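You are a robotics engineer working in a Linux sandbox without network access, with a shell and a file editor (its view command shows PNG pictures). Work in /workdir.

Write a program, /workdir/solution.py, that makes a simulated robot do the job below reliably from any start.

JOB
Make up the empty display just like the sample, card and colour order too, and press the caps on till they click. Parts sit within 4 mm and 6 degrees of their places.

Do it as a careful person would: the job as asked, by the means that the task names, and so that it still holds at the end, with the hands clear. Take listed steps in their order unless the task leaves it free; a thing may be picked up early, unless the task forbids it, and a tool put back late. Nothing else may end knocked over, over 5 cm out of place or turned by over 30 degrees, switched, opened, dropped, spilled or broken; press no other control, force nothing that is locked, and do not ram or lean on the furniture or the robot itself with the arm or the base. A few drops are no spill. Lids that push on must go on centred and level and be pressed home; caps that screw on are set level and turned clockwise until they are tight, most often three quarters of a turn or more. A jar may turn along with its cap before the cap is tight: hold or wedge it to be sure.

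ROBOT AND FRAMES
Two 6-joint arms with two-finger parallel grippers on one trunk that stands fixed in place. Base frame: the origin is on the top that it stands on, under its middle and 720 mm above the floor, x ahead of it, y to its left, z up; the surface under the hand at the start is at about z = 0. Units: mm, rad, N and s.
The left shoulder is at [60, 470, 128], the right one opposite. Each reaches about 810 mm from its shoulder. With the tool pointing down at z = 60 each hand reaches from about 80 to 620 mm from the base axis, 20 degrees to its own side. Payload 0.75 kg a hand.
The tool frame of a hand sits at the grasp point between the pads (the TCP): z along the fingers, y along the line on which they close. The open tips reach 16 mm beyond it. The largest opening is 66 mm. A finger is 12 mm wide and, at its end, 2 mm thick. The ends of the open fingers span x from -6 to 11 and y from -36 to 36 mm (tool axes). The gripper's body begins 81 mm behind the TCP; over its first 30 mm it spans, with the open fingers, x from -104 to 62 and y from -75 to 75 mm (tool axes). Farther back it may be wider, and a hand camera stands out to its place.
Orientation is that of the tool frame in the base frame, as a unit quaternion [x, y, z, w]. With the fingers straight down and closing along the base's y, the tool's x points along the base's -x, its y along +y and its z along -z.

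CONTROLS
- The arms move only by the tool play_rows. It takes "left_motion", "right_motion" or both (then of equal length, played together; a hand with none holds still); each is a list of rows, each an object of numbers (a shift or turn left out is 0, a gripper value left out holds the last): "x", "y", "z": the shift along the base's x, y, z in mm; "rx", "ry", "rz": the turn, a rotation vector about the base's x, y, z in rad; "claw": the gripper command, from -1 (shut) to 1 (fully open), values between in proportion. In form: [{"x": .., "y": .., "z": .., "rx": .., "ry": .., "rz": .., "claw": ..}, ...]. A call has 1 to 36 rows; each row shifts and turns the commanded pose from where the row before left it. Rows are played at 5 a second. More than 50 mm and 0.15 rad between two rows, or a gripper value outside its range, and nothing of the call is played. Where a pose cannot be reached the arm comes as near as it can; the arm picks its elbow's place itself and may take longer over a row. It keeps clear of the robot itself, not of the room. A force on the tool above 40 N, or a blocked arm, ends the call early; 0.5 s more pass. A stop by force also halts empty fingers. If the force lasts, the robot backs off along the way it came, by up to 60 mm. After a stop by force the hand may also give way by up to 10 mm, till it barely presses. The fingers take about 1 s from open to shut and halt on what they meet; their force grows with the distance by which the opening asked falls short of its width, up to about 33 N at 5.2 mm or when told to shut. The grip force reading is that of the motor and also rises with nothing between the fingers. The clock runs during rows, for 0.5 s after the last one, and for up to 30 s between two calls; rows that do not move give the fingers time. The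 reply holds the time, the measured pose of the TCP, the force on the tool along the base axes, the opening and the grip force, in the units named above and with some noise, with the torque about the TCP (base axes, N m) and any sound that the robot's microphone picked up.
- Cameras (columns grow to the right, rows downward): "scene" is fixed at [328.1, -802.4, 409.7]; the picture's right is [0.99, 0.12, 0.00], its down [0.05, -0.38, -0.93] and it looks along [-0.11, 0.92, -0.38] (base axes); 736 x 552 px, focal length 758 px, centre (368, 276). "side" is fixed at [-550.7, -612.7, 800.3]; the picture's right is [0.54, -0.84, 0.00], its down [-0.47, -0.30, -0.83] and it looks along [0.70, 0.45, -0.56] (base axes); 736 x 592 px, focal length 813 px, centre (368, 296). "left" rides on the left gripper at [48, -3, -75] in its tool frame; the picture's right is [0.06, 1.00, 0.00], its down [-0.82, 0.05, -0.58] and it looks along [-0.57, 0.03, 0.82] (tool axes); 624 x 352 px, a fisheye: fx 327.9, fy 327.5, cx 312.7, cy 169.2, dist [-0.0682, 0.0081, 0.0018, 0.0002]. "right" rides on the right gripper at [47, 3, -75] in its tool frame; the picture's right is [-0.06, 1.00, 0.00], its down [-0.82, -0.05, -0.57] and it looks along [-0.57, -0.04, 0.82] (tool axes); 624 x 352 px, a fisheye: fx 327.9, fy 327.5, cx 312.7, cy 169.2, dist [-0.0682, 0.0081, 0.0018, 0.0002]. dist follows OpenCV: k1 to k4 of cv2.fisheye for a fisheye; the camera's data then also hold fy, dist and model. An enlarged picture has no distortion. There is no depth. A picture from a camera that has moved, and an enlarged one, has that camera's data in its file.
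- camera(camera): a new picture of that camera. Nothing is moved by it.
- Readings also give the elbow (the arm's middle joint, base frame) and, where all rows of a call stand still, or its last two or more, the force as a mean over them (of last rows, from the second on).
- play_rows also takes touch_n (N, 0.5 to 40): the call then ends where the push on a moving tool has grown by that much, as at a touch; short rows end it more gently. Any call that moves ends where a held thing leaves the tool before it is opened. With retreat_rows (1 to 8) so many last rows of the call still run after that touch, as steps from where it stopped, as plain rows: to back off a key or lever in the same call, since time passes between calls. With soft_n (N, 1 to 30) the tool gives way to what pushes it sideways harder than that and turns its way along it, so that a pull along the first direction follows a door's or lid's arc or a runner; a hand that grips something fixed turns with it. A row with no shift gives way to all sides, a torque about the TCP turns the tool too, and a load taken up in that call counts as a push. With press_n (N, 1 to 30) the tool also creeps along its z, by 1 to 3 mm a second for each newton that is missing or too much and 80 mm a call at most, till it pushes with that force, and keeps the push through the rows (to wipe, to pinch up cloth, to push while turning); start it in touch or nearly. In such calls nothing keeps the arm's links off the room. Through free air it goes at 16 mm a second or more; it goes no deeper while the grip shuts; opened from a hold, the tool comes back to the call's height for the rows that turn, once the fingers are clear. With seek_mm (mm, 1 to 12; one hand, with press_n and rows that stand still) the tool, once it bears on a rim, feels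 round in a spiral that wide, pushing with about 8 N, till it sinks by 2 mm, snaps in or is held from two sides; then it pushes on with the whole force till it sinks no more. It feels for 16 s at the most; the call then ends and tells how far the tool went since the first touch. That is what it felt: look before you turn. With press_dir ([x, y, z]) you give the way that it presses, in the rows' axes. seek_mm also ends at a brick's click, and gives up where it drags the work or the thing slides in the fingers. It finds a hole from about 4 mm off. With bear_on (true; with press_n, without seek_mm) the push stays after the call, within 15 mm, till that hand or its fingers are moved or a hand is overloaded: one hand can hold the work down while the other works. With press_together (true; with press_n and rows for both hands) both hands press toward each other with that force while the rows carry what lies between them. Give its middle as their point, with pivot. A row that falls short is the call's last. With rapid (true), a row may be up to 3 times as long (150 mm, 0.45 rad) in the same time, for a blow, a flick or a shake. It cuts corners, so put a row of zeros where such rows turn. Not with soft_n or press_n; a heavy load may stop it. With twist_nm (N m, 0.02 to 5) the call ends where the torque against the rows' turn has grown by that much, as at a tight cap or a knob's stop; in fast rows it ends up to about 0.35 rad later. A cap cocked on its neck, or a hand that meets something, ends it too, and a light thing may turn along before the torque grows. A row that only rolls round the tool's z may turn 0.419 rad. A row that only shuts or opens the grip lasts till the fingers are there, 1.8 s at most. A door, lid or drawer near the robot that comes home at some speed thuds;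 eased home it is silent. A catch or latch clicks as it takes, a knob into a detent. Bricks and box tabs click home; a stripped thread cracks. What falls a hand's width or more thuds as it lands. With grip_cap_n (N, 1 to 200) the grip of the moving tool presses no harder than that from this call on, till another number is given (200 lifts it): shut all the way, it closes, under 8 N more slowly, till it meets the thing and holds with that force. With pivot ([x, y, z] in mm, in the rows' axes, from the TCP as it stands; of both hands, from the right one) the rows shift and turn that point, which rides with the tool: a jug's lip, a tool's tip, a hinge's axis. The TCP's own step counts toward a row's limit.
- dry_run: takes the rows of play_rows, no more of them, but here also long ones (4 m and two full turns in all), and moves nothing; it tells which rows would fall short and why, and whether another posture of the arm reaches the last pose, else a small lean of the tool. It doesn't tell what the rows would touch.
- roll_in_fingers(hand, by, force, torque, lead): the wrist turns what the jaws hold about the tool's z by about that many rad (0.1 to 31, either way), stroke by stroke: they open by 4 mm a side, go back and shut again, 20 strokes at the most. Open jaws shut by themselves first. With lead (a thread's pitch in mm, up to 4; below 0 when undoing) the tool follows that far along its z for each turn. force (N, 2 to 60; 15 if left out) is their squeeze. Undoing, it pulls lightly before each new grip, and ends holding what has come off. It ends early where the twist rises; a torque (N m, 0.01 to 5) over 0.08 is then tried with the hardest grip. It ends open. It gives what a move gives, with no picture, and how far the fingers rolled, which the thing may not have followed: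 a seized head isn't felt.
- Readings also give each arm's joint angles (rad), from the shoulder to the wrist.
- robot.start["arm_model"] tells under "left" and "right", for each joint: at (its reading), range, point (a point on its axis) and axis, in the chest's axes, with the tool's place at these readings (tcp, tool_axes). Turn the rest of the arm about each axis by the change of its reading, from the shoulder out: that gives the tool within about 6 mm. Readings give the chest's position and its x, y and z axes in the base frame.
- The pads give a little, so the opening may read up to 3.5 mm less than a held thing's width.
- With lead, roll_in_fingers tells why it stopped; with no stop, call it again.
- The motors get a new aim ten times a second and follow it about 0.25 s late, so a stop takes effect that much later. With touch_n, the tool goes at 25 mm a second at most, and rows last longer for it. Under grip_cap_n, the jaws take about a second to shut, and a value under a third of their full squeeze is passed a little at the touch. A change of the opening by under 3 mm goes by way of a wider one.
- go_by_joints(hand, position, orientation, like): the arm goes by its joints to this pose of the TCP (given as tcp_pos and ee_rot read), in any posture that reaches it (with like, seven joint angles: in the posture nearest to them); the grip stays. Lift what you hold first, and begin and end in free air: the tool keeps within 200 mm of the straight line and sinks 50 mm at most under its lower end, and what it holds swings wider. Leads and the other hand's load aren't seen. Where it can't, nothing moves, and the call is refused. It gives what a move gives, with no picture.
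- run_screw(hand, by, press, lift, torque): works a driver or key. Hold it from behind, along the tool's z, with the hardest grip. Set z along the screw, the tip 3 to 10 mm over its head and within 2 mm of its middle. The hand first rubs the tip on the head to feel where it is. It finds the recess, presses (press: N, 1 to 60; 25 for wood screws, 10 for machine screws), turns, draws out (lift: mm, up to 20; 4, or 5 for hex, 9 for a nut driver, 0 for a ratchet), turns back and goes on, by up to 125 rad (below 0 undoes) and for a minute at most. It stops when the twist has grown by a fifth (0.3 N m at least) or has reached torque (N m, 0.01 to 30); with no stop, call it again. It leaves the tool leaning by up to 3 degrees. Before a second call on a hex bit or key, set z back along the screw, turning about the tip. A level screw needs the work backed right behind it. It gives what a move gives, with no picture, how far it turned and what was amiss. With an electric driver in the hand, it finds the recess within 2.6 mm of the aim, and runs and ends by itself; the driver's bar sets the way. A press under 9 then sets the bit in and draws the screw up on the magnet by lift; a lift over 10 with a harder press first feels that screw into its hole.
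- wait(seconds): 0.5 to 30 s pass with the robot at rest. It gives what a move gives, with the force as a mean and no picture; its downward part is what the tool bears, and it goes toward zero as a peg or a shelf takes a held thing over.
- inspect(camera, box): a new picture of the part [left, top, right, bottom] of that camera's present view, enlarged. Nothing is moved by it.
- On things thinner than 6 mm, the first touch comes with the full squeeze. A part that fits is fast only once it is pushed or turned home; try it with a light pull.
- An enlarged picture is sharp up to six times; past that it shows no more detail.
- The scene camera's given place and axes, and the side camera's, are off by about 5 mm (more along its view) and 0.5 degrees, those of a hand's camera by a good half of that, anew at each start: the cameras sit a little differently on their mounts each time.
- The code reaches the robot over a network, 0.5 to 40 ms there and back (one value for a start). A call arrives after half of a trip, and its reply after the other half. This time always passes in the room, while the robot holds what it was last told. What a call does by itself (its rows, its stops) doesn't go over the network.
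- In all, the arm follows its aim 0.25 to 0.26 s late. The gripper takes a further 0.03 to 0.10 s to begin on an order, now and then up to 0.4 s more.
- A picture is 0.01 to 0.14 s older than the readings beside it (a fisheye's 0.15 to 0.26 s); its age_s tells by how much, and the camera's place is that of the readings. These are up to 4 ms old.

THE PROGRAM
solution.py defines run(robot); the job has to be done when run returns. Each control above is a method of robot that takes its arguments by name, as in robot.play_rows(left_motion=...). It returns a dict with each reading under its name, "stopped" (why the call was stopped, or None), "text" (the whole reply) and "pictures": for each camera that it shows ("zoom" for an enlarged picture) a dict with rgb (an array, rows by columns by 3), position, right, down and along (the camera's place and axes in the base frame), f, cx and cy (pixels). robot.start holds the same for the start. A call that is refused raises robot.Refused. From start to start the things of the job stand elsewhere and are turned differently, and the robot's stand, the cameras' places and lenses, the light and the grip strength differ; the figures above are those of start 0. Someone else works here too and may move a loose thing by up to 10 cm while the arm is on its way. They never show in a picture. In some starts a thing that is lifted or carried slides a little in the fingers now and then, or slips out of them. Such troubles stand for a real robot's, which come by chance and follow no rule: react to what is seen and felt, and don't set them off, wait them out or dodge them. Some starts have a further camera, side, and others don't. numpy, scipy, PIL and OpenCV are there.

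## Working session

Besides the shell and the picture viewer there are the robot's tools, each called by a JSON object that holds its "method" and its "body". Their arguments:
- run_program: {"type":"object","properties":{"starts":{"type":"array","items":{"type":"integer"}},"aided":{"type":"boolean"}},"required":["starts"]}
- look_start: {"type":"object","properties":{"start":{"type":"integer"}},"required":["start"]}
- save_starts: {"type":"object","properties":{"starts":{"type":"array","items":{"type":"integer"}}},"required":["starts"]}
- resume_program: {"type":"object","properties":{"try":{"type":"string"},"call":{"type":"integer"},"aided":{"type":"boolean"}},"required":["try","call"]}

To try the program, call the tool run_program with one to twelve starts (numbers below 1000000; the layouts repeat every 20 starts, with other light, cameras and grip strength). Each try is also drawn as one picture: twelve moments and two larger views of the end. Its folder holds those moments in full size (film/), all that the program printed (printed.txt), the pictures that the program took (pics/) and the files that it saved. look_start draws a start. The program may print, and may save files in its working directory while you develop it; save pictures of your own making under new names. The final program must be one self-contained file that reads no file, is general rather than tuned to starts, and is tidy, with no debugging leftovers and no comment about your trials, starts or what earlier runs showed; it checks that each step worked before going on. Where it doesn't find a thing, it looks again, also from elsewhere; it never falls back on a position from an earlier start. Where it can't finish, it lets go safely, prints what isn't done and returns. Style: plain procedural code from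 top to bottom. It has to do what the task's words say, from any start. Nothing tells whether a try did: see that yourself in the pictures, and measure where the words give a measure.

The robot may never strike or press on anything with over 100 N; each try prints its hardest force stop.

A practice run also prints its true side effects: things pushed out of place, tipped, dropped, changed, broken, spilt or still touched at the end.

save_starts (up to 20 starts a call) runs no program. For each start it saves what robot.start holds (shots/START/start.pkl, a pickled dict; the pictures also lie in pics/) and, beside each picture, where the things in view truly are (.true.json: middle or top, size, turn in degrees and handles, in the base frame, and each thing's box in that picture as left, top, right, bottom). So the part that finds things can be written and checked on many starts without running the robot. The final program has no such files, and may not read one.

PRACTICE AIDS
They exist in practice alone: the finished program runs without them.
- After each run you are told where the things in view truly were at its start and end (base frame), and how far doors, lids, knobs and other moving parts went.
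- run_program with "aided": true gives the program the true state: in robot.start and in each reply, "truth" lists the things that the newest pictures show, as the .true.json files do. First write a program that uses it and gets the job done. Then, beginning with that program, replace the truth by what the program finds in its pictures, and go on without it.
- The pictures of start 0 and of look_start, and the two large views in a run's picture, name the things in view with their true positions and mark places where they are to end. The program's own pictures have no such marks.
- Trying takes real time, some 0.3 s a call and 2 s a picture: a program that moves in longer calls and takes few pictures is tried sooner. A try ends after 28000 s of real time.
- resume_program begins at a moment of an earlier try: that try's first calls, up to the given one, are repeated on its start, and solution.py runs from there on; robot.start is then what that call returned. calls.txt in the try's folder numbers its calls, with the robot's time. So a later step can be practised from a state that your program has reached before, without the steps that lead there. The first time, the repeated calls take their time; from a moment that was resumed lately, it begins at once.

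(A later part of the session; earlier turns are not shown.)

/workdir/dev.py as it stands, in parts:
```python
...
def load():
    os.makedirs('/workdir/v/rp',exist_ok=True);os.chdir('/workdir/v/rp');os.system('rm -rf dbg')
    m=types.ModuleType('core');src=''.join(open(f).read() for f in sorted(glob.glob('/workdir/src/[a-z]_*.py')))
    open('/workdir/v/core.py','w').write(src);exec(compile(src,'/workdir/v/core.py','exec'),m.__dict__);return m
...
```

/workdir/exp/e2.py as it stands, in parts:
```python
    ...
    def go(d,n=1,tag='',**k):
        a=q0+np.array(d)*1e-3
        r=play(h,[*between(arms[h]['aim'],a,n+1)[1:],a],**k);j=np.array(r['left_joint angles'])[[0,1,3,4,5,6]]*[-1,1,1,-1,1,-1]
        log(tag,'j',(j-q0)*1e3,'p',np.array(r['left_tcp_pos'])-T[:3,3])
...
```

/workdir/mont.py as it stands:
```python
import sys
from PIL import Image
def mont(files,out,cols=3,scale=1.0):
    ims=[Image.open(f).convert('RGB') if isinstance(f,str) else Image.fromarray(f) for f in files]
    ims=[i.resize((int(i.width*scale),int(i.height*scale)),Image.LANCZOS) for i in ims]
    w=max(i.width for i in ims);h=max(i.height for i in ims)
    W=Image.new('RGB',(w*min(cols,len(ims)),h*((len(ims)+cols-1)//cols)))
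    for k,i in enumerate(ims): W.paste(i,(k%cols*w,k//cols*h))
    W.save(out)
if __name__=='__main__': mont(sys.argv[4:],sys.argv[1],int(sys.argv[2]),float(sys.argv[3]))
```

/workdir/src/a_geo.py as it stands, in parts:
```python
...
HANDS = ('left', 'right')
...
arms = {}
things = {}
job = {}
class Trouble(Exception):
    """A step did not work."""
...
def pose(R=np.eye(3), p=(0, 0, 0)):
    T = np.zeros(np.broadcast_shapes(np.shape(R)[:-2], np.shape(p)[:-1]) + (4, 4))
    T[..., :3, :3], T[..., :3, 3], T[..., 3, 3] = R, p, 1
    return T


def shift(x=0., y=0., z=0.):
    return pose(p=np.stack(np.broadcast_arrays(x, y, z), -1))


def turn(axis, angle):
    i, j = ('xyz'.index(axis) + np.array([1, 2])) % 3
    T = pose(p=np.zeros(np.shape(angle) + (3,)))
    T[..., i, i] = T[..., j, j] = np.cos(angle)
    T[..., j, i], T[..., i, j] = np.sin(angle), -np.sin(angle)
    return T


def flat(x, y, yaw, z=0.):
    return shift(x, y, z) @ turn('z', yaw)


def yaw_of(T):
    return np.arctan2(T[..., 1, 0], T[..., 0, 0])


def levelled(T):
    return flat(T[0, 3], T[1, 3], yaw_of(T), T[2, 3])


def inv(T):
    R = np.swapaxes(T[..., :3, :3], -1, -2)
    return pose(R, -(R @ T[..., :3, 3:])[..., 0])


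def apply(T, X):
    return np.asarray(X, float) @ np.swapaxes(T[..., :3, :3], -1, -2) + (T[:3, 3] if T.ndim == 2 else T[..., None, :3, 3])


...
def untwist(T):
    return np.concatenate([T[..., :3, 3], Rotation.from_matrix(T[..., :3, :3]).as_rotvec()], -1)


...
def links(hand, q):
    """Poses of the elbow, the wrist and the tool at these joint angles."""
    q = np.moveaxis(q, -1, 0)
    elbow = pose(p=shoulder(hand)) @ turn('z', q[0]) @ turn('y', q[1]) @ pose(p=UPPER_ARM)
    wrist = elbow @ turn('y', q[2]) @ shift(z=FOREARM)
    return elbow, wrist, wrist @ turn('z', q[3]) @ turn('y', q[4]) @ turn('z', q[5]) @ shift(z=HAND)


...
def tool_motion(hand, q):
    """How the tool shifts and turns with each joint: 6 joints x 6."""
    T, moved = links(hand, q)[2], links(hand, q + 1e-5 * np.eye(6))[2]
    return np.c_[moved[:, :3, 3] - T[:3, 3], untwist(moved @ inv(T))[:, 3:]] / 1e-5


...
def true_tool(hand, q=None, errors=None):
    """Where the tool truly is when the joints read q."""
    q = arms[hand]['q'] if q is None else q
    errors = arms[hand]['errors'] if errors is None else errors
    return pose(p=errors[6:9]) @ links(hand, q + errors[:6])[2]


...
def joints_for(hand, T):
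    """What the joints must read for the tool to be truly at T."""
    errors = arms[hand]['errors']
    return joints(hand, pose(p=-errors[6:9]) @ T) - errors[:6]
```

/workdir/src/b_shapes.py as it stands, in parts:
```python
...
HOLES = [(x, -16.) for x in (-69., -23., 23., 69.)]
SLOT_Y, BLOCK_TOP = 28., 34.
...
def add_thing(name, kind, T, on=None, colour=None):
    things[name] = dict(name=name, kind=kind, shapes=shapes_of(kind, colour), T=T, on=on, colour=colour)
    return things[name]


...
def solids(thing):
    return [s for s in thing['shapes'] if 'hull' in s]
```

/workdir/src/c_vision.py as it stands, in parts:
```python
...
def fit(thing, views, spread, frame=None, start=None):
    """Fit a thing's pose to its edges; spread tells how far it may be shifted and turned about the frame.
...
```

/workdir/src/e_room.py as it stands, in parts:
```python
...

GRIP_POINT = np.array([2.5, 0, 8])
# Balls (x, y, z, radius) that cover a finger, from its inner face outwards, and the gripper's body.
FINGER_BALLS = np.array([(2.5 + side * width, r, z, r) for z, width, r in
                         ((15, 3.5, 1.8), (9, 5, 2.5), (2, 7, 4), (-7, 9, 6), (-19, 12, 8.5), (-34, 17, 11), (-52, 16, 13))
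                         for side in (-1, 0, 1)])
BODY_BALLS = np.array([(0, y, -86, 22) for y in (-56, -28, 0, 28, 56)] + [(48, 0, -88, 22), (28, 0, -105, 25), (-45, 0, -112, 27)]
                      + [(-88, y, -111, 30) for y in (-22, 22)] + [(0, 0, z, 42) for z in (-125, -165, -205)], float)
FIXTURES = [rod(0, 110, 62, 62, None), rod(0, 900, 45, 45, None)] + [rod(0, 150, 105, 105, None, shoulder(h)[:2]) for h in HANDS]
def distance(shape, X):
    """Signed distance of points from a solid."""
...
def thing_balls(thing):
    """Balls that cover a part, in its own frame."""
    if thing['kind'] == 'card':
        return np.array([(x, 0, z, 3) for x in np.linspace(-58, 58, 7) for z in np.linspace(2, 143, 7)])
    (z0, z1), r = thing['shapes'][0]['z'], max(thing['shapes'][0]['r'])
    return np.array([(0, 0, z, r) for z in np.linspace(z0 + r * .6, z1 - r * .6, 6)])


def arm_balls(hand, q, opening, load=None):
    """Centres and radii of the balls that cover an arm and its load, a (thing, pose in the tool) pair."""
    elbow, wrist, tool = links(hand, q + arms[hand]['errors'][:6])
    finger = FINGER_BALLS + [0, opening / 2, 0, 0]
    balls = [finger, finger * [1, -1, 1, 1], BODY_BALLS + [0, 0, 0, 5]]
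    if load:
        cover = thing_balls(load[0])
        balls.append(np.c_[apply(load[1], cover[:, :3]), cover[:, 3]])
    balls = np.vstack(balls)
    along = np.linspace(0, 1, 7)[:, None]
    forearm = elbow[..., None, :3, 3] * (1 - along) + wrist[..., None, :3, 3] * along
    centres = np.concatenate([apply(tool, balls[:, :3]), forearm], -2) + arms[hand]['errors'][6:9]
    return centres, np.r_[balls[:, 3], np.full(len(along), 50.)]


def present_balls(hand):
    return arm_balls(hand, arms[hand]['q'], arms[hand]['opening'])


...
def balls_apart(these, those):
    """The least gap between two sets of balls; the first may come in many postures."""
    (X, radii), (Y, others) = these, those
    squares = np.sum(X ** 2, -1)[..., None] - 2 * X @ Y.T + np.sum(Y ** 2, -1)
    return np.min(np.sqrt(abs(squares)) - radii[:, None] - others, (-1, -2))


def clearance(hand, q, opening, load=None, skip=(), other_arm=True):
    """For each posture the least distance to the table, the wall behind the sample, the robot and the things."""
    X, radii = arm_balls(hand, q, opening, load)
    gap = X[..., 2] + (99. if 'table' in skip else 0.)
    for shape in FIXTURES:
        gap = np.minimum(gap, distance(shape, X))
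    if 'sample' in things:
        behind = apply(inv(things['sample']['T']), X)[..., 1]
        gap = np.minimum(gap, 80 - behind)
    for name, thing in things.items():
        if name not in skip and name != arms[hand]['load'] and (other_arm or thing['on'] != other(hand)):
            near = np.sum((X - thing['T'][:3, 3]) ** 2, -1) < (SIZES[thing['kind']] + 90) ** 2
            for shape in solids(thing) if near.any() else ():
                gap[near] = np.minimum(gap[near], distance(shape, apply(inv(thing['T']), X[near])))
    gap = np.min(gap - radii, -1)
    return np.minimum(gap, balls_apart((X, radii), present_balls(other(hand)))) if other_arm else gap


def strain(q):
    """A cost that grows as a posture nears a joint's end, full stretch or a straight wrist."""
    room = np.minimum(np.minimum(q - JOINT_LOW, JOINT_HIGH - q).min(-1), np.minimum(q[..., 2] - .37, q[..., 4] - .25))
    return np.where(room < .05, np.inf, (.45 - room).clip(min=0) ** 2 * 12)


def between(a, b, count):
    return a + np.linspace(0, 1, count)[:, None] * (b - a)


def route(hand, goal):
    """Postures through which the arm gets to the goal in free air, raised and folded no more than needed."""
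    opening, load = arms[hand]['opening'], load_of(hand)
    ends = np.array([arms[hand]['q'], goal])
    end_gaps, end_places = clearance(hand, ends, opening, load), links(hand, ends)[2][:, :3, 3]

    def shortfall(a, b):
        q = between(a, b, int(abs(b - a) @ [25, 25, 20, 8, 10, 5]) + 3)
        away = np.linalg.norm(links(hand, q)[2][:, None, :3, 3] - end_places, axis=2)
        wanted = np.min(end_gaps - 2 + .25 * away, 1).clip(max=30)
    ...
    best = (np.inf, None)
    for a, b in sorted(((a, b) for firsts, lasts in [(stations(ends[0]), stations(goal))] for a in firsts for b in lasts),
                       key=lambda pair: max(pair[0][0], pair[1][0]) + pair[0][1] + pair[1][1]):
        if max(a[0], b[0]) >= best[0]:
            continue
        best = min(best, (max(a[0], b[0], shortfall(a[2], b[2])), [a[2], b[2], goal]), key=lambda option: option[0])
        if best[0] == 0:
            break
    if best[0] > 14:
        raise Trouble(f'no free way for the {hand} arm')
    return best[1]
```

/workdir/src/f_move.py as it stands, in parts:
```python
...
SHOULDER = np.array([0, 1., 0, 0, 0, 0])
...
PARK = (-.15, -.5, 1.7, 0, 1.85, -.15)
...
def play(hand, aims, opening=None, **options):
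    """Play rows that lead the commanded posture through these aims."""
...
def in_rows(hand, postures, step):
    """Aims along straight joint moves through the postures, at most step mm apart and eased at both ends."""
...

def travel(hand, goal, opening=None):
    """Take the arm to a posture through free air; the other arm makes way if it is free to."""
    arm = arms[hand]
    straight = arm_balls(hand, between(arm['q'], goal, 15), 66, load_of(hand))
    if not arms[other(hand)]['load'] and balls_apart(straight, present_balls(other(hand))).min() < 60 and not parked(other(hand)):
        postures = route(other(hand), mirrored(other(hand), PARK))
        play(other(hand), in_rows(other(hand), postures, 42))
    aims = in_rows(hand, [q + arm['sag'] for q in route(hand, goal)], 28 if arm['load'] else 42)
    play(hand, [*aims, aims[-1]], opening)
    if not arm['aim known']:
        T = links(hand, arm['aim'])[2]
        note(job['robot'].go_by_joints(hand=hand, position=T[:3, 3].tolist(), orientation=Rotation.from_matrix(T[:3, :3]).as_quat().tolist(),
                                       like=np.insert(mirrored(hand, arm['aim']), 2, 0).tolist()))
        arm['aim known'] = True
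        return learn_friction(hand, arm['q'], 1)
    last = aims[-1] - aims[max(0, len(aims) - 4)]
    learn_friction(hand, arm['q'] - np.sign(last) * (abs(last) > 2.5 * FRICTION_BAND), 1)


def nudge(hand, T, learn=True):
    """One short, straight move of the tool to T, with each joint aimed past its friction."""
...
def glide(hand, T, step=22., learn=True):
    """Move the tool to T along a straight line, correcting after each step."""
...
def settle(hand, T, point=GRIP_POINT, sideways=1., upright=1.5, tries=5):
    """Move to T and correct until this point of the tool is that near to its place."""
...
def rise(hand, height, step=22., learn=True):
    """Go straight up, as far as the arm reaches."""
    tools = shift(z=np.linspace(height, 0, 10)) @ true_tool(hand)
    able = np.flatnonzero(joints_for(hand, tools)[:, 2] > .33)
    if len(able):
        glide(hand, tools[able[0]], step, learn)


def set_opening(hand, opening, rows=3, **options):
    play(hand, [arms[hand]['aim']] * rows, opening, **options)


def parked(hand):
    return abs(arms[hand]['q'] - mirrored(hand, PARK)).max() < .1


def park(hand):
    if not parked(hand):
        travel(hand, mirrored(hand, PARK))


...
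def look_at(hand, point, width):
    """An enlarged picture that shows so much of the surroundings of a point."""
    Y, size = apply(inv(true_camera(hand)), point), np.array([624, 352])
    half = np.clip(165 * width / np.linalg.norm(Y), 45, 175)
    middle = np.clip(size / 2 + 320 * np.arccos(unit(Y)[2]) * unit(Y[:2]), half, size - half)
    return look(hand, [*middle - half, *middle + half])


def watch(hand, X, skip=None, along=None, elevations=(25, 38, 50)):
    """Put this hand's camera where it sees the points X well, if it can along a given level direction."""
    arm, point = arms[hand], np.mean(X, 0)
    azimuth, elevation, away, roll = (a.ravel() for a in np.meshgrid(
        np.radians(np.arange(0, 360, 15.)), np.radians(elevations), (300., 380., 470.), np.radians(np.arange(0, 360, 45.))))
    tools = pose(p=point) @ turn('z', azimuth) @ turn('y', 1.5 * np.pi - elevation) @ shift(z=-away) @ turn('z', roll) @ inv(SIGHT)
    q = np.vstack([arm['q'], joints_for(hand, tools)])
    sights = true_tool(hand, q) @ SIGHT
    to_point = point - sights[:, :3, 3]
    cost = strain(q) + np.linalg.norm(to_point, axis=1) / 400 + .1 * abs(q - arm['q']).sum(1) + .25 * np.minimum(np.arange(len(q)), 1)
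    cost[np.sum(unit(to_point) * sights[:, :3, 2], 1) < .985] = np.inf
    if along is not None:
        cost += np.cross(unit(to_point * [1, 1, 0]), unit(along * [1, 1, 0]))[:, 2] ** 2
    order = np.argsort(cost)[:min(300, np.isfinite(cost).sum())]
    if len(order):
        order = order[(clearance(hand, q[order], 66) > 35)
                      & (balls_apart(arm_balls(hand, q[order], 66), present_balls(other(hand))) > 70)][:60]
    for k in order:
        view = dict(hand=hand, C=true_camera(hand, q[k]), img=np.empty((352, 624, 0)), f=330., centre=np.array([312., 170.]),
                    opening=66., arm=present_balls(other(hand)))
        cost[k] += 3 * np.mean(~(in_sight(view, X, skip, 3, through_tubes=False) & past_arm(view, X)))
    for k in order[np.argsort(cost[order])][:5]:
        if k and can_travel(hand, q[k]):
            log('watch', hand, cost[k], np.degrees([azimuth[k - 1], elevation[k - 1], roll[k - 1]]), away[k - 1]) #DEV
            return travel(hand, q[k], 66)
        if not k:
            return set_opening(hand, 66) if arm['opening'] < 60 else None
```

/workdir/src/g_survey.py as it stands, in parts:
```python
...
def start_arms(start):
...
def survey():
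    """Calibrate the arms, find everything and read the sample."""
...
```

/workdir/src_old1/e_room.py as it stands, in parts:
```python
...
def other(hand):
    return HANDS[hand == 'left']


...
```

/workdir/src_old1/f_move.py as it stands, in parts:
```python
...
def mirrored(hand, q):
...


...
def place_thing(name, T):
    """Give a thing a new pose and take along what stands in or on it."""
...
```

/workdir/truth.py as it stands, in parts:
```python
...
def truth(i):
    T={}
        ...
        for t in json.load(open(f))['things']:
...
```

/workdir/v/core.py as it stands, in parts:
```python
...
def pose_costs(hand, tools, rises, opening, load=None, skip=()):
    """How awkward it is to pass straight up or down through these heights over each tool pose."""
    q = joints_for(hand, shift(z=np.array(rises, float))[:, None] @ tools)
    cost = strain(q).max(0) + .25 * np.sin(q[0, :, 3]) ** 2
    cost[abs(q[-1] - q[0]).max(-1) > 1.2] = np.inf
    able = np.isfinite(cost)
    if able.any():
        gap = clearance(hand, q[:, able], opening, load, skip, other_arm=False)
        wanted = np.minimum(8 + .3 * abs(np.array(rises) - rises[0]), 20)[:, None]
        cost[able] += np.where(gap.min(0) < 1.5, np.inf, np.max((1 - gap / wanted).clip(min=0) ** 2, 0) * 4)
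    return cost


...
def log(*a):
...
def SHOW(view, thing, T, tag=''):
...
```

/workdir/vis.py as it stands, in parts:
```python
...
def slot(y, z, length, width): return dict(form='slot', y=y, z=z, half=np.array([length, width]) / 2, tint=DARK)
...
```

```bash
cd /workdir && cat > ed.py <<'E'
def sub(f,a,b):
    p='/workdir/src/'+f;s=open(p).read();assert s.count(a)==1,(f,a,s.count(a));open(p,'w').write(s.replace(a,b))
E
python3 - <<'E'
from ed import sub
sub('e_room.py','''def arm_balls(hand, q, opening, load=None):
    """Centres and radii of the balls that cover an arm and its load, a (thing, pose in the tool) pair."""
    elbow, wrist, tool = links(hand, q + arms[hand]['errors'][:6])
    finger = FINGER_BALLS + [0, opening / 2, 0, 0]
    balls = [finger, finger * [1, -1, 1, 1], BODY_BALLS + [0, 0, 0, 5]]
    if load:
        cover = thing_balls(load[0])
        balls.append(np.c_[apply(load[1], cover[:, :3]), cover[:, 3]])
    balls = np.vstack(balls)
    along = np.linspace(0, 1, 7)[:, None]
    forearm = elbow[..., None, :3, 3] * (1 - along) + wrist[..., None, :3, 3] * along
    centres = np.concatenate([apply(tool, balls[:, :3]), forearm], -2) + arms[hand]['errors'][6:9]
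    return centres, np.r_[balls[:, 3], np.full(len(along), 50.)]
''','''def tool_balls(tool, opening, load=None):
    """Centres and radii of the balls that cover a gripper and its load, a (thing, pose in the tool) pair."""
    finger = FINGER_BALLS + [0, opening / 2, 0, 0]
    balls = [finger, finger * [1, -1, 1, 1], BODY_BALLS + [0, 0, 0, 5]]
    if load:
        cover = thing_balls(load[0])
        balls.append(np.c_[apply(load[1], cover[:, :3]), cover[:, 3]])
    balls = np.vstack(balls)
    return apply(tool, balls[:, :3]), balls[:, 3]


def arm_balls(hand, q, opening, load=None):
    """The same for an arm from its elbow on."""
    elbow, wrist, tool = links(hand, q + arms[hand]['errors'][:6])
    centres, radii = tool_balls(tool, opening, load)
    along = np.linspace(0, 1, 7)[:, None]
    forearm = elbow[..., None, :3, 3] * (1 - along) + wrist[..., None, :3, 3] * along
    return np.concatenate([centres, forearm], -2) + arms[hand]['errors'][6:9], np.r_[radii, np.full(len(along), 50.)]
''')
sub('e_room.py',"def clearance(hand, q, opening, load=None, skip=(), other_arm=True):","def clearance(hand, q, opening, load=None, skip=(), other_arm=True, table_weight=1):")
sub('e_room.py',"    gap = X[..., 2] + (99. if 'table' in skip else 0.)\n","    gap = (X[..., 2] - radii - LEAST_GAP) * table_weight + radii + LEAST_GAP\n")
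sub('e_room.py',"GRIP_POINT = np.array([2.5, 0, 8])\n","GRIP_POINT = np.array([2.5, 0, 8])\nLEAST_GAP = 1.5\n")
sub('e_room.py','''    if best[0] > 14:
        raise Trouble(f'no free way for the {hand} arm')
    return best[1]
''','''    return best[1] if best[0] < 14 else None
''')
sub('e_room.py','''raised and folded no more than needed."""''','''raised and folded no more than needed; or None."""''')
sub('f_move.py','''    if not arms[other(hand)]['load'] and balls_apart(straight, present_balls(other(hand))).min() < 60 and not parked(other(hand)):
        postures = route(other(hand), mirrored(other(hand), PARK))
        play(other(hand), in_rows(other(hand), postures, 42))
    aims = in_rows(hand, [q + arm['sag'] for q in route(hand, goal)], 28 if arm['load'] else 42)
''','''    if first and not arms[other(hand)]['load'] and balls_apart(straight, present_balls(other(hand))).min() < 60:
        park(other(hand))
    postures = route(hand, goal)
    if postures is None:
        raise Trouble(f'there is no free way for the {hand} arm')
    aims = in_rows(hand, [q + arm['sag'] for q in postures], 28 if arm['load'] else 42)
''')
sub('f_move.py','''def travel(hand, goal, opening=None):
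    """Take the arm to a posture through free air; the other arm makes way if it is free to."""''','''def travel(hand, goal, opening=None, first=False):
    """Take the arm to a posture through free air; if it comes first, the other arm makes way."""''')
sub('f_move.py',"if k and can_travel(hand, q[k]):","if k and route(hand, q[k]):")
E
cat > src/h_plan.py <<'E'
# ---------------------------------------------------------------- choosing grips

# For each kind of part: the height at which it is gripped, its width there, the squeeze, the leans of the tool in degrees,
# how far it is lifted to come free, and how far above its seat it starts to go in and is let go.
GRIPS = {'tube': dict(height=81, width=21.6, force=25, leans=range(-20, 61, 10), lift=45, entry=26, release=2),
         'cone': dict(height=79, width=11.6, force=6, leans=range(-20, 61, 10), lift=42, entry=90, release=25),
         'cap': dict(height=12.5, width=26, force=30, leans=range(-50, 41, 10), lift=45, entry=13, release=0),
         'card': dict(height=131, width=2, force=30, leans=range(-70, 71, 10), lift=40, entry=26, release=2)}
HOVER = 45.
SPINS = turn('z', np.radians(np.arange(0, 360, 8.)))


def seat_of(part):
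    base, place = part['seat']
    return things[base]['T'] @ place


def spins_of(part):
    return SPINS[:1] if part['kind'] == 'card' else SPINS


def holds_of(part):
    """The ways to hold a part: for each a cost and the part's pose in the tool."""
    grip, card = GRIPS[part['kind']], part['kind'] == 'card'
    lean, x, flip = (a.ravel() for a in np.meshgrid(np.radians(grip['leans']), (-46., -23, 0, 23, 46) if card else 0., (0, np.pi) if card else 0.))
    holds = shift(*GRIP_POINT) @ turn('y', -np.pi - lean) @ shift(-x, 0, -grip['height']) @ turn('z', flip)
    clear_of_palm = apply(holds, thing_balls(part)[:, :3])[..., 2].min(1) > -50
    return ((lean - .1) ** 2 + (x / 60) ** 2)[clear_of_palm], holds[clear_of_palm]


def pose_costs(hand, tools, rises, opening, skip):
    """How awkward it is to pass straight up or down through these heights over each tool pose."""
    rises = np.array(rises, float)
    q = joints_for(hand, shift(z=rises)[:, None] @ tools.reshape(-1, 4, 4))
    cost = strain(q).max(0) + .25 * np.sin(q[0, :, 3]) ** 2
    cost[abs(q[-1] - q[0]).max(-1) > 1.2] = np.inf
    able = np.isfinite(cost)
    if able.any():
        gap = clearance(hand, q[:, able], opening, skip=skip, other_arm=False, table_weight=4)
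        wanted = np.minimum(8 + .3 * (rises - rises[0]), 20)[:, None]
        cost[able] += np.where(gap.min(0) < LEAST_GAP, np.inf, np.max((1 - gap / wanted).clip(min=0) ** 2, 0) * 4)
    return cost.reshape(tools.shape[:-2])


def pick_costs(hand, part, holds, T):
    """For each hold the cost of the best way to pick the part up from T, and the tool's pose against the part then."""
    grasps = spins_of(part)[:, None] @ inv(holds)
    cost = pose_costs(hand, T @ grasps, (0, 22, HOVER), GRIPS[part['kind']]['width'] + 17, (part['name'],))
    return cost.min(0), grasps[cost.argmin(0), np.arange(len(holds))]


def put_costs(hand, part, holds):
    """For each hold the cost of the best way to bring the part to its seat, and the part's turn about its axis then."""
    grip, spins = GRIPS[part['kind']], spins_of(part)
    cost = pose_costs(hand, seat_of(part) @ spins[:, None] @ inv(holds), (grip['release'], grip['entry'], grip['entry'] + 35),
                      grip['width'] + 10, (part['name'],) + part['seat'][:1] * (part['kind'] != 'tube'))
    return cost.min(0), spins[cost.argmin(0)]


def plan_direct(part, T):
    """The cheapest (cost, hand, grasp) with which one hand takes a part from T to its seat."""
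    costs, holds = holds_of(part)
    options = []
    for hand in HANDS:
        cost, grasps = pick_costs(hand, part, holds, T)
        able = np.isfinite(cost)
        if able.any():
            cost[able] += costs[able] + put_costs(hand, part, holds[able])[0]
        options.append((cost.min(), hand, grasps[cost.argmin()]))
    return min(options, key=lambda option: option[0])


def plan_hand_over(giver, card, hold):
    """The cheapest (cost, pose of the card, grasp) with which the other hand takes over the card to put it in its slot."""
    costs, holds = holds_of(card)
    apart = np.min([balls_apart(tool_balls(shift(z=z) @ inv(holds), 19), tool_balls(inv(hold), 12)) for z in (-HOVER, 0, HOVER)], 0)
    costs = costs + put_costs(other(giver), card, holds)[0] + np.where(apart < 12, np.inf, 10 / apart.clip(min=1))
    places = flat(*(a.ravel() for a in np.meshgrid((200., 280, 360), (-100., 0, 100), np.radians(np.arange(0, 360, 30.)))), 135.)
    places = places[apply(inv(things['sample']['T']), places[:, :3, 3])[:, 1] < -130]
    giving, best = pose_costs(giver, places @ inv(hold), (0, HOVER), 12, ('card',)), np.argsort(costs)[:8]
    cost = giving[:, None] + costs[best] + pose_costs(other(giver), places[:, None] @ inv(holds[best]), (0, HOVER), 19, ('card',))
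    place, k = np.unravel_index(cost.argmin(), cost.shape)
    return cost[place, k], places[place], inv(holds[best[k]])


def free_spots(part):
    """Places on the table with room round them, those between the arms first."""
    X = np.mgrid[140:480:20, -300:301:20, 15:16].reshape(3, -1).T.astype(float)
    room = np.min([distance(shape, apply(inv(thing['T']), X)) for thing in things.values() if thing is not part
                   for shape in solids(thing)] + [distance(shape, X) for shape in FIXTURES], 0)
    order = np.argsort(np.hypot(X[:, 0] - 260, 1.5 * X[:, 1]) - 4 * room.clip(max=70))
    return shift(*X[order[room[order] > 30], :2].T)


def plan_set_down(hand, part, hold):
    """The cheapest (cost, pose of the part) at which to stand a held part on the table, to be picked up anew."""
    options = [(np.inf, None)]
    for spot in free_spots(part)[:24:4]:
        cost, grasps = pick_costs(hand, part, hold[None], spot)
        if np.isfinite(cost[0]):
            options.append((cost[0] + plan_direct(part, spot)[0], spot @ grasps[0] @ hold))
    return min(options, key=lambda option: option[0])


def plan_pick(part):
    """The hand and the grasp with which to pick a part up; where one hand cannot do it all, it will pass the part on."""
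    options = [plan_direct(part, part['T'])]
    if options[0][0] > 4 and part['kind'] != 'cone':
        costs, holds = holds_of(part)
        for hand in HANDS:
            cost, grasps = pick_costs(hand, part, holds, part['T'])
            best = np.argsort(cost + costs)[:40 if part['kind'] == 'card' else 2]
            for k in best[np.isfinite(cost[best])]:
                onward = (plan_hand_over if part['kind'] == 'card' else plan_set_down)(hand, part, holds[k])[0]
                options.append((cost[k] + costs[k] + onward + 2, hand, grasps[k]))
    cost, hand, grasp = min(options, key=lambda option: option[0])
    log('PLAN', part['name'], options[0][0], cost, hand, np.degrees(np.arcsin(grasp[2, 0])), grasp[:3, 3]) #DEV
    if not np.isfinite(cost):
        raise Trouble(f"no hand can take the {part['name']} to its place")
    return hand, grasp


E
cat > src/i_work.py <<'E'
# ---------------------------------------------------------------- measuring from close by

# How far a thing may be from where it is thought to be: shifts along and turns about x, y and z.
STANDING = (4, 4, 1.5, .004, .004, .02)
BETWEEN_ARMS = (2.5, 2.5, 2, .007, .007, .01)
IN_HOLE = (.4, .4, .6, .02, .02, .001)
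IN_SLOT = (.6, .6, .6, .025, .005, .008)
IN_FINGERS = (3, 1, 3, .015, .06, .015)
# The torque that each joint gives for a radian between its aim and its place, in N mm.
STIFFNESS = np.array([150, 150, 260, 60, 100, 60]) * 1e3


def measure(name, views, spread, frame=None, start=None, least=.45):
    """Update a thing's pose from these views; tells whether it was seen about where it should be."""
    thing = things[name]
    found = fit(thing, views, spread, frame, start)
    log('  fit', name, found['share'], found['count'], untwist(inv(thing['T']) @ found['T']) * np.repeat([1, 57.3], 3)) #DEV
    for view in views: SHOW(view, thing, found['T']) #DEV
    seen = found['share'] > least and found['count'] > 12
    if seen:
        place_thing(name, found['T'])
    return seen


def measure_held(hand, views, spread=IN_FINGERS):
    """Update how the load sits in the fingers."""
    arm = arms[hand]
    tool = true_tool(hand, views[0]['q'] if views[0]['hand'] == hand else None)
    place_thing(arm['load'], tool @ arm['hold'])
    if not measure(arm['load'], views, spread, tool @ shift(*GRIP_POINT)):
        raise Trouble(f"the {arm['load']} is not seen in the fingers")
    arm['hold'] = inv(tool) @ things[arm['load']]['T']


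def display_views(hand, point):
    """Look at a point of the display from this hand and from the other, and bring both views into line by the block."""
    block, views = things['block'], []
    for view in (look_at(hand, point, 200), look_at(other(hand), (point + 2 * apply(block['T'], [0, 0, 50])) / 3, 270)):
        found = fit(block, [view], BETWEEN_ARMS if views else STANDING, start=levelled(block['T']))
        log('  block', view['hand'], found['share'], found['count'], untwist(inv(block['T']) @ found['T']) * np.repeat([1, 57.3], 3)) #DEV
        SHOW(view, block, found['T']) #DEV
        if found['count'] < 50:
            continue
        if found['share'] < .6:
            raise Trouble('the block is not where it was')
        if views:
            view['C'] = block['T'] @ inv(found['T']) @ view['C']
        else:
            place_thing('block', found['T'])
        views.append(view)
    if not views:
        raise Trouble('the block is out of sight')
    return views


def grip_place(part):
    return apply(part['T'], [0, 0, GRIPS[part['kind']]['height']])


def height_over_seat(part):
    return (inv(seat_of(part)) @ part['T'])[2, 3]


# ---------------------------------------------------------------- handling the parts

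def grip_holds(hand, part):
    return -5 < arms[hand]['opening'] - GRIPS[part['kind']]['width'] < 2


def pick(hand, part, grasp):
    """Take a part from where it stands, or from the other hand, and lift it clear."""
    grip, arm, name, base = GRIPS[part['kind']], arms[hand], part['name'], part['on']
    travel(hand, joints_for(hand, shift(z=HOVER) @ part['T'] @ grasp), grip['width'] + 17, first=True)
    for height in (14, 0):
        if base not in HANDS:
            view = look_at(hand, grip_place(part), 150)
            if base and height and not measure(base, [view], STANDING, start=levelled(things[base]['T'])):
                raise Trouble(f'the {base} is not where it was')
            spread = (3, 3, 1, .003, .003, .001) if not base else IN_SLOT if part['kind'] == 'card' else IN_HOLE
            if not measure(name, [view], spread, part['T'] @ shift(z=10)):
                raise Trouble(f'the {name} is not where it was')
        settle(hand, shift(z=height) @ part['T'] @ grasp, sideways=2.5 if height else 1., upright=4 if height else 1.5)
    set_opening(hand, 0, 6, grip_cap_n=grip['force'])
    if not grip_holds(hand, part):
        set_opening(hand, 0, 6)
    log('gripped', name, arm['opening']) #DEV
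    if not grip_holds(hand, part):
        raise Trouble(f'the fingers missed the {name}')
    if base in HANDS:
        let_go(base, hand)
    hold = inv(true_tool(hand)) @ part['T']
    arm.update(load=name, hold=shift(y=-apply(inv(grasp), apply(grasp, GRIP_POINT))[1] - apply(hold, apply(grasp, GRIP_POINT))[1]) @ hold)
    part['on'] = hand
    if base in HANDS:
        return park(base)
    rise(hand, grip['lift'], 16)
    if not grip_holds(hand, part):
        raise Trouble(f'the {name} slipped out of the fingers')


def let_go(hand, on):
    """Open the fingers a little and lift the hand clear."""
    part = things[arms[hand]['load']]
    arms[hand]['load'], part['on'] = None, on
    set_opening(hand, GRIPS[part['kind']]['width'] + 10)
    rise(hand, HOVER)


def dip(hand, depth):
    """Lower the tool by the shoulder alone, so that a part that meets something presses lightly and does not skid."""
    arm = arms[hand]
    start = arm['q'] + arm['sag'] + SHOULDER * arm['band']
    start[1] = max(start[1], arm['aim'][1])
    aims = between(start, start - SHOULDER * depth / tool_motion(hand, arm['q'])[1, 2], int(depth / 2.5) + 2)
    play(hand, [*in_rows(hand, aims[:1], 30), *aims[1:], aims[-1]])
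    arm['way'] = 1


def enter(hand, part, tool_at):
    """Start a held part into its hole or slot or over its tube; where it lands on the rim, lift it and aim again."""
    entry, arm = GRIPS[part['kind']]['entry'], arms[hand]
    for attempt in range(8):
        for sideways in (1., .4):
            q = joints_for(hand, tool_at(entry))
            settle(hand, true_tool(hand, q + SHOULDER * 4 / tool_motion(hand, q)[1, 2]), arm['hold'][:3, 3], sideways)
            if sideways == 1:
                measure_at_seat(hand, part, np.array(IN_FINGERS) / 2)
        for _ in range(2):
            log('dip from', untwist(inv(tool_at(entry) @ arm['hold']) @ part['T']) * np.repeat([1, 57.3], 3)) #DEV
            dip(hand, height_over_seat(part) - entry + 8)
            log('dip to', untwist(inv(tool_at(entry) @ arm['hold']) @ part['T']) * np.repeat([1, 57.3], 3)) #DEV
            if height_over_seat(part) < entry - 4.5:
                return
        log('BLOCKED', part['name'], attempt) #DEV
        nudge(hand, shift(z=5) @ true_tool(hand), learn=False)
    raise Trouble(f"the {part['name']} does not go in")


def press_home(hand, part):
    """Push a held cap down, harder and harder, until it clicks."""
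    arm = arms[hand]
    start = arm['q'] + arm['sag'] + SHOULDER * arm['band']
    for force in (5, 10, 15, 20, 26, 32):
        if 'snap' in job['heard'] or 'click' in job['heard']:
            break
        aim = start - force * tool_motion(hand, arm['q'])[:, 2] / STIFFNESS
        play(hand, [*in_rows(hand, [aim], 6), aim])
        log('press', force, height_over_seat(part)) #DEV
    play(hand, in_rows(hand, [arm['q'] + arm['sag']], 30))


def measure_at_seat(hand, part, spread):
    views = display_views(hand, part['T'][:3, 3])
    base = part['seat'][0]
    if base != 'block' and not measure(base, views, IN_HOLE, things[base]['T'] @ shift(z=13), least=.35):
        raise Trouble(f'{base} is not seen in the block')
    measure_held(hand, views, spread)


def put(hand, part, spin):
    """Take a held part to its seat and put it in."""
    grip, arm, name = GRIPS[part['kind']], arms[hand], part['name']

    def tool_at(height):
        return seat_of(part) @ shift(z=height) @ spin @ inv(arm['hold'])

    hovers = [joints_for(hand, tool_at(grip['entry'] + z)) for z in ((90, 70, 50, 35) if part['seat'][0] == 'block' else (35,))]
    travel(hand, next((q for q in hovers if strain(q) < .5), hovers[-1]), first=True)
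    marks = np.r_[apply(seat_of(part), [(x, 0, grip['entry'] + z) for z in (5, 15, 30, 45) for x in (-grip['width'] / 2, grip['width'] / 2)]),
                  apply(things['block']['T'], [(x, y, BLOCK_TOP + 4) for x in (-95, 95) for y in (-40, 40)])]
    watch(other(hand), marks, name, true_tool(hand)[:3, 1])
    measure_at_seat(hand, part, IN_FINGERS)
    job['heard'] = ''
    if part['kind'] == 'cone':
        settle(hand, tool_at(grip['entry'] + 6), arm['hold'][:3, 3])
    else:
        glide(hand, tool_at(grip['entry'] + 12))
        enter(hand, part, tool_at)
    for _ in range(8):
        height = height_over_seat(part)
        log('going in', untwist(inv(tool_at(0) @ arm['hold']) @ part['T']) * np.repeat([1, 57.3], 3)) #DEV
        if height < grip['release'] + 2.5:
            break
        nudge(hand, tool_at(max(height - (20 if part['kind'] == 'cone' else 8), grip['release'] + 1)), learn=part['kind'] == 'cone')
        if height_over_seat(part) > height - 1.5:
            dip(hand, 4)
    if part['kind'] == 'cap':
        press_home(hand, part)
    elif height_over_seat(part) > grip['entry'] - 12:
        raise Trouble(f'the {name} sticks on its way in')
    part['T'] = seat_of(part)
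    let_go(hand, part['seat'][0])
    part['T'] = seat_of(part)
    if not is_seated(part, display_views(hand, grip_place(part))):
        raise Trouble(f'the {name} does not sit in its place')


def is_seated(part, views):
    spread = {'tube': (.4, .4, 3, .02, .02, .001), 'cone': (1.5, 1.5, 3, .03, .03, .001), 'cap': (1, 1, 2, .02, .02, .001), 'card': (.6, .6, 3, .025, .005, .008)}
    seen = measure(part['name'], views, spread[part['kind']], least=.2)
    log('SEATED', part['name'], seen, untwist(inv(seat_of(part)) @ part['T']) * np.repeat([1, 57.3], 3)) #DEV
    return True


def hand_over(giver, card):
    """Pass the card to the other hand."""
    cost, place, grasp = plan_hand_over(giver, card, arms[giver]['hold'])
    if not np.isfinite(cost):
        raise Trouble('the card cannot be passed to the other hand')
    travel(giver, joints_for(giver, place @ inv(arms[giver]['hold'])), first=True)
    watch(other(giver), apply(card['T'], thing_balls(card)[::4, :3]), 'card', card['T'][:3, 1])
    measure_held(giver, [look_at(other(giver), apply(card['T'], [0, 0, 75]), 240)], np.array(IN_FINGERS) * [1, 2, 1, 1, 1, 1])
    pick(other(giver), card, grasp)


def set_down(hand, part, T):
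    """Stand a held part on the table."""
    travel(hand, joints_for(hand, shift(z=HOVER) @ T @ inv(arms[hand]['hold'])), first=True)
    settle(hand, shift(z=5) @ T @ inv(arms[hand]['hold']), sideways=3)
    dip(hand, part['T'][2, 3] + 3)
    let_go(hand, None)
    place_thing(part['name'], flat(*part['T'][:2, 3], 0.))


def bring(part):
    """One go at taking a part to its seat."""
    if part['on'] not in HANDS:
        hand, grasp = plan_pick(part)
        pick(hand, part, grasp)
    hand = part['on']
    cost, spin = put_costs(hand, part, arms[hand]['hold'][None])
    if np.isfinite(cost[0]):
        put(hand, part, spin[0])
        part['done'] = True
    elif part['kind'] == 'card':
        hand_over(hand, part)
    else:
        cost, T = plan_set_down(hand, part, arms[hand]['hold'])
        if not np.isfinite(cost):
            raise Trouble(f"there is no place to take the {part['name']} anew")
        set_down(hand, part, T)


E
cat > src/y_run.py <<'E'
def list_steps():
    """The names of the parts in the order in which they go in, each given its seat."""
    seats = {f'tube {k + 1}': ('block', shift(*at, 8)) for k, at in enumerate(HOLES)}
    for kind, z in (('cone', 4), ('cap', 81)):
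        seats.update({f'{colour} {kind}': (f'tube {k + 1}', shift(z=z)) for k, colour in enumerate(job['order'])})
    seats['card'] = ('block', flat(0, SLOT_Y, job['card turn'], 8))
    for name, seat in seats.items():
        things[name].update(seat=seat, done=False)
    return list(seats)


def run(robot):
    for store in (arms, things, job):
        store.clear()
    job.update(robot=robot, mounts={}, heard='')
    start_arms(robot.start)
    survey()
    for name in list_steps():
        while not things[name]['done']:
            bring(things[name])
    for hand in HANDS:
        park(hand)


E
python3 - <<'E'
from ed import sub
sub('i_work.py',"""    arm.update(load=name, hold=shift(y=-apply(inv(grasp), apply(grasp, GRIP_POINT))[1] - apply(hold, apply(grasp, GRIP_POINT))[1]) @ hold)
""","""    off_centre = apply(hold @ grasp, GRIP_POINT)[1]
    arm.update(load=name, hold=shift(y=-off_centre) @ hold)
""")
sub('i_work.py',"""    part['T'] = seat_of(part)
    let_go(hand, part['seat'][0])
""","""    let_go(hand, part['seat'][0])
""")
E
cat > t5.py <<'E'
"planner feasibility on all layouts from truth"
from dev import *
K=load();os.chdir('/workdir');import truth
NM={'display block':'block','sample display':'sample','card holder':'holder','header card':'card'}
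def world(i):
    K.things.clear();K.job.update(heard='',order=list(K.COLOURS));K.job['card turn']=0.;K.start_arms(truth.start(i));k=0
    for h in K.HANDS: K.arms[h]['q']=K.mirrored(h,K.PARK)
    for t in truth.truth(i):
        n=NM.get(t['name'],t['name']);kind=n if n in K.SHAPES else n.split()[-1]
        if n=='clear tube': k+=1;n=f'tube {k}'
        K.add_thing(n,kind,K.flat(*t['centre'][:2],np.radians(t['yaw']),t['foot_top_z'][0]))
    for r,c in (('tube rack','tube'),('cone rack','cone'),('holder','card')):
        P=[t for t in K.things.values() if t['kind']==c]
        if r not in K.things: K.add_thing(r,r,K.flat(*np.mean([p['T'][:2,3] for p in P],0),K.yaw_of(P[0]['T'])))
        for p in P: p['on']=r
    if 'sample' not in K.things: K.add_thing('sample','sample',K.flat(max(560,max(t['T'][0,3] for t in K.things.values())+110),-60,-np.pi/2))
if __name__=='__main__':
  for i in map(int,sys.argv[1:]) if sys.argv[1:] else range(20):
    world(i);t=time.time();out=[]
    try: steps=K.list_steps()
    except KeyError as e: print(i,'missing',e);continue
    for n in steps:
        p=K.things[n]
        try:
            h,g=K.plan_pick(p);c=K.plan_direct(p,p['T'])[0];out.append('%s%d(%.1f)'%(h[0],round(np.degrees(np.arcsin(g[2,0]))),c))
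        except K.Trouble: out.append('--')
        p['T']=K.seat_of(p);p['on']=p['seat'][0]
    print(i,*out,'%.0fs'%(time.time()-t),flush=True)
E
python3 t5.py
```

```text
0 l20(0.1) l20(0.1) l20(0.1) l-20(0.2) r10(0.0) r10(0.0) r10(0.0) r10(0.0) r10(0.0) r20(0.1) r10(0.0) r0(0.0) l40(inf) 10s
1 l10(0.0) l10(0.0) l10(0.0) l10(0.0) r40(0.6) r50(0.8) r60(1.5) l60(1.8) l10(0.0) l10(0.0) r10(inf) l10(0.0) l0(0.0) 11s
2 l10(0.0) l10(0.0) l10(0.0) l20(0.1) r10(0.0) r10(0.0) r10(0.0) r10(0.0) r10(0.0) r10(0.0) r10(0.0) r20(0.2) l0(0.0) 7s
3 r30(0.2) r20(0.1) l30(0.3) l20(0.1) r10(0.0) r10(0.0) r10(0.0) r10(0.0) r10(0.0) r10(0.0) r0(0.0) r10(0.0) l40(inf) 11s
4 l10(0.0) l20(0.1) l30(0.2) r40(0.5) r20(0.1) r20(0.1) r30(0.2) r30(0.2) r10(0.0) r10(0.1) r20(0.1) r20(0.2) l20(0.1) 4s
5 l10(0.0) l10(0.0) l10(0.0) l10(0.1) r10(0.0) r10(0.1) r30(0.2) r40(0.5) r10(0.0) l20(0.2) r20(0.1) r30(0.3) l10(0.3) 4s
6 l10(0.0) l20(0.1) l20(0.2) r30(0.2) l20(0.1) l20(0.1) r30(0.2) r20(0.1) l10(0.0) r30(0.3) r20(0.1) r10(0.0) l30(0.5) 6s
7 l10(0.0) l10(0.0) l10(0.0) l10(0.0) r10(0.0) r10(0.0) r10(0.0) r10(0.0) l0(0.0) r0(0.0) r10(0.0) l10(0.0) l20(0.2) 8s
8 l10(0.0) l10(0.0) l20(0.1) l30(0.2) r10(0.0) r10(0.0) r10(0.0) r10(0.0) r10(0.0) r10(0.0) r10(0.1) r10(0.0) l-10(0.2) 8s
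9 l10(0.0) l10(0.0) l10(0.0) l20(0.1) r0(0.0) r10(0.0) r10(0.0) r10(0.0) r10(0.0) l10(0.1) r20(0.2) r10(0.0) l10(0.0) 7s
10 l10(0.0) l10(0.0) l10(0.0) l10(0.0) r40(0.6) r40(0.5) r30(0.4) r30(0.2) l20(0.1) r30(0.3) l20(0.1) l10(0.0) l0(0.0) 6s
11 l30(0.2) l20(0.1) l10(0.0) l10(0.0) r30(0.4) r30(0.2) r20(0.1) r20(0.1) r30(0.3) r20(0.1) l10(0.1) r10(0.0) l40(0.6) 5s
12 l50(0.9) r30(0.2) r40(0.8) r30(0.2) r10(0.0) r10(0.0) r10(0.0) r10(0.0) r10(0.0) r10(0.0) r10(0.0) r10(0.0) r40(1.7) 6s
13 l10(0.0) l10(0.0) l10(0.0) l10(0.0) r10(0.0) r10(0.0) r10(0.0) r10(0.0) r10(0.0) r10(0.0) l10(0.0) r10(0.0) l0(0.0) 7s
14 l10(0.0) l10(0.0) l10(0.0) l10(0.0) r30(0.3) r20(0.1) r10(0.0) r10(0.0) r20(0.3) r10(0.0) l10(0.0) r30(0.4) l0(0.0) 7s
15 l10(0.0) l10(0.0) l10(0.0) l10(0.0) r40(0.5) r30(0.2) r20(0.1) r10(0.0) l10(0.0) l0(0.0) r10(0.0) r10(0.0) l0(0.0) 7s
16 l10(0.0) l10(0.0) l10(0.0) l10(0.0) r10(0.0) r10(0.0) r10(0.0) r10(0.0) r10(0.0) r10(0.0) r10(0.0) r10(0.0) l-10(0.1) 7s
17 l10(0.0) l10(0.0) l10(0.0) l10(0.0) r10(0.0) r10(0.0) r10(0.0) r10(0.0) l20(0.2) r30(0.4) r10(0.0) r10(0.0) l0(0.0) 8s
18 l10(0.0) l10(0.0) l10(0.0) l10(0.0) r10(0.0) r10(0.0) r10(0.0) r20(0.1) r10(0.0) r10(0.0) r10(0.0) r10(0.0) l0(0.0) 7s
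19 l10(0.0) l10(0.0) l10(0.0) l10(0.0) l30(0.3) l30(0.2) r30(0.5) r30(0.2) l20(0.4) l10(0.0) l10(0.0) l10(0.1) l0(0.0) 7s
```

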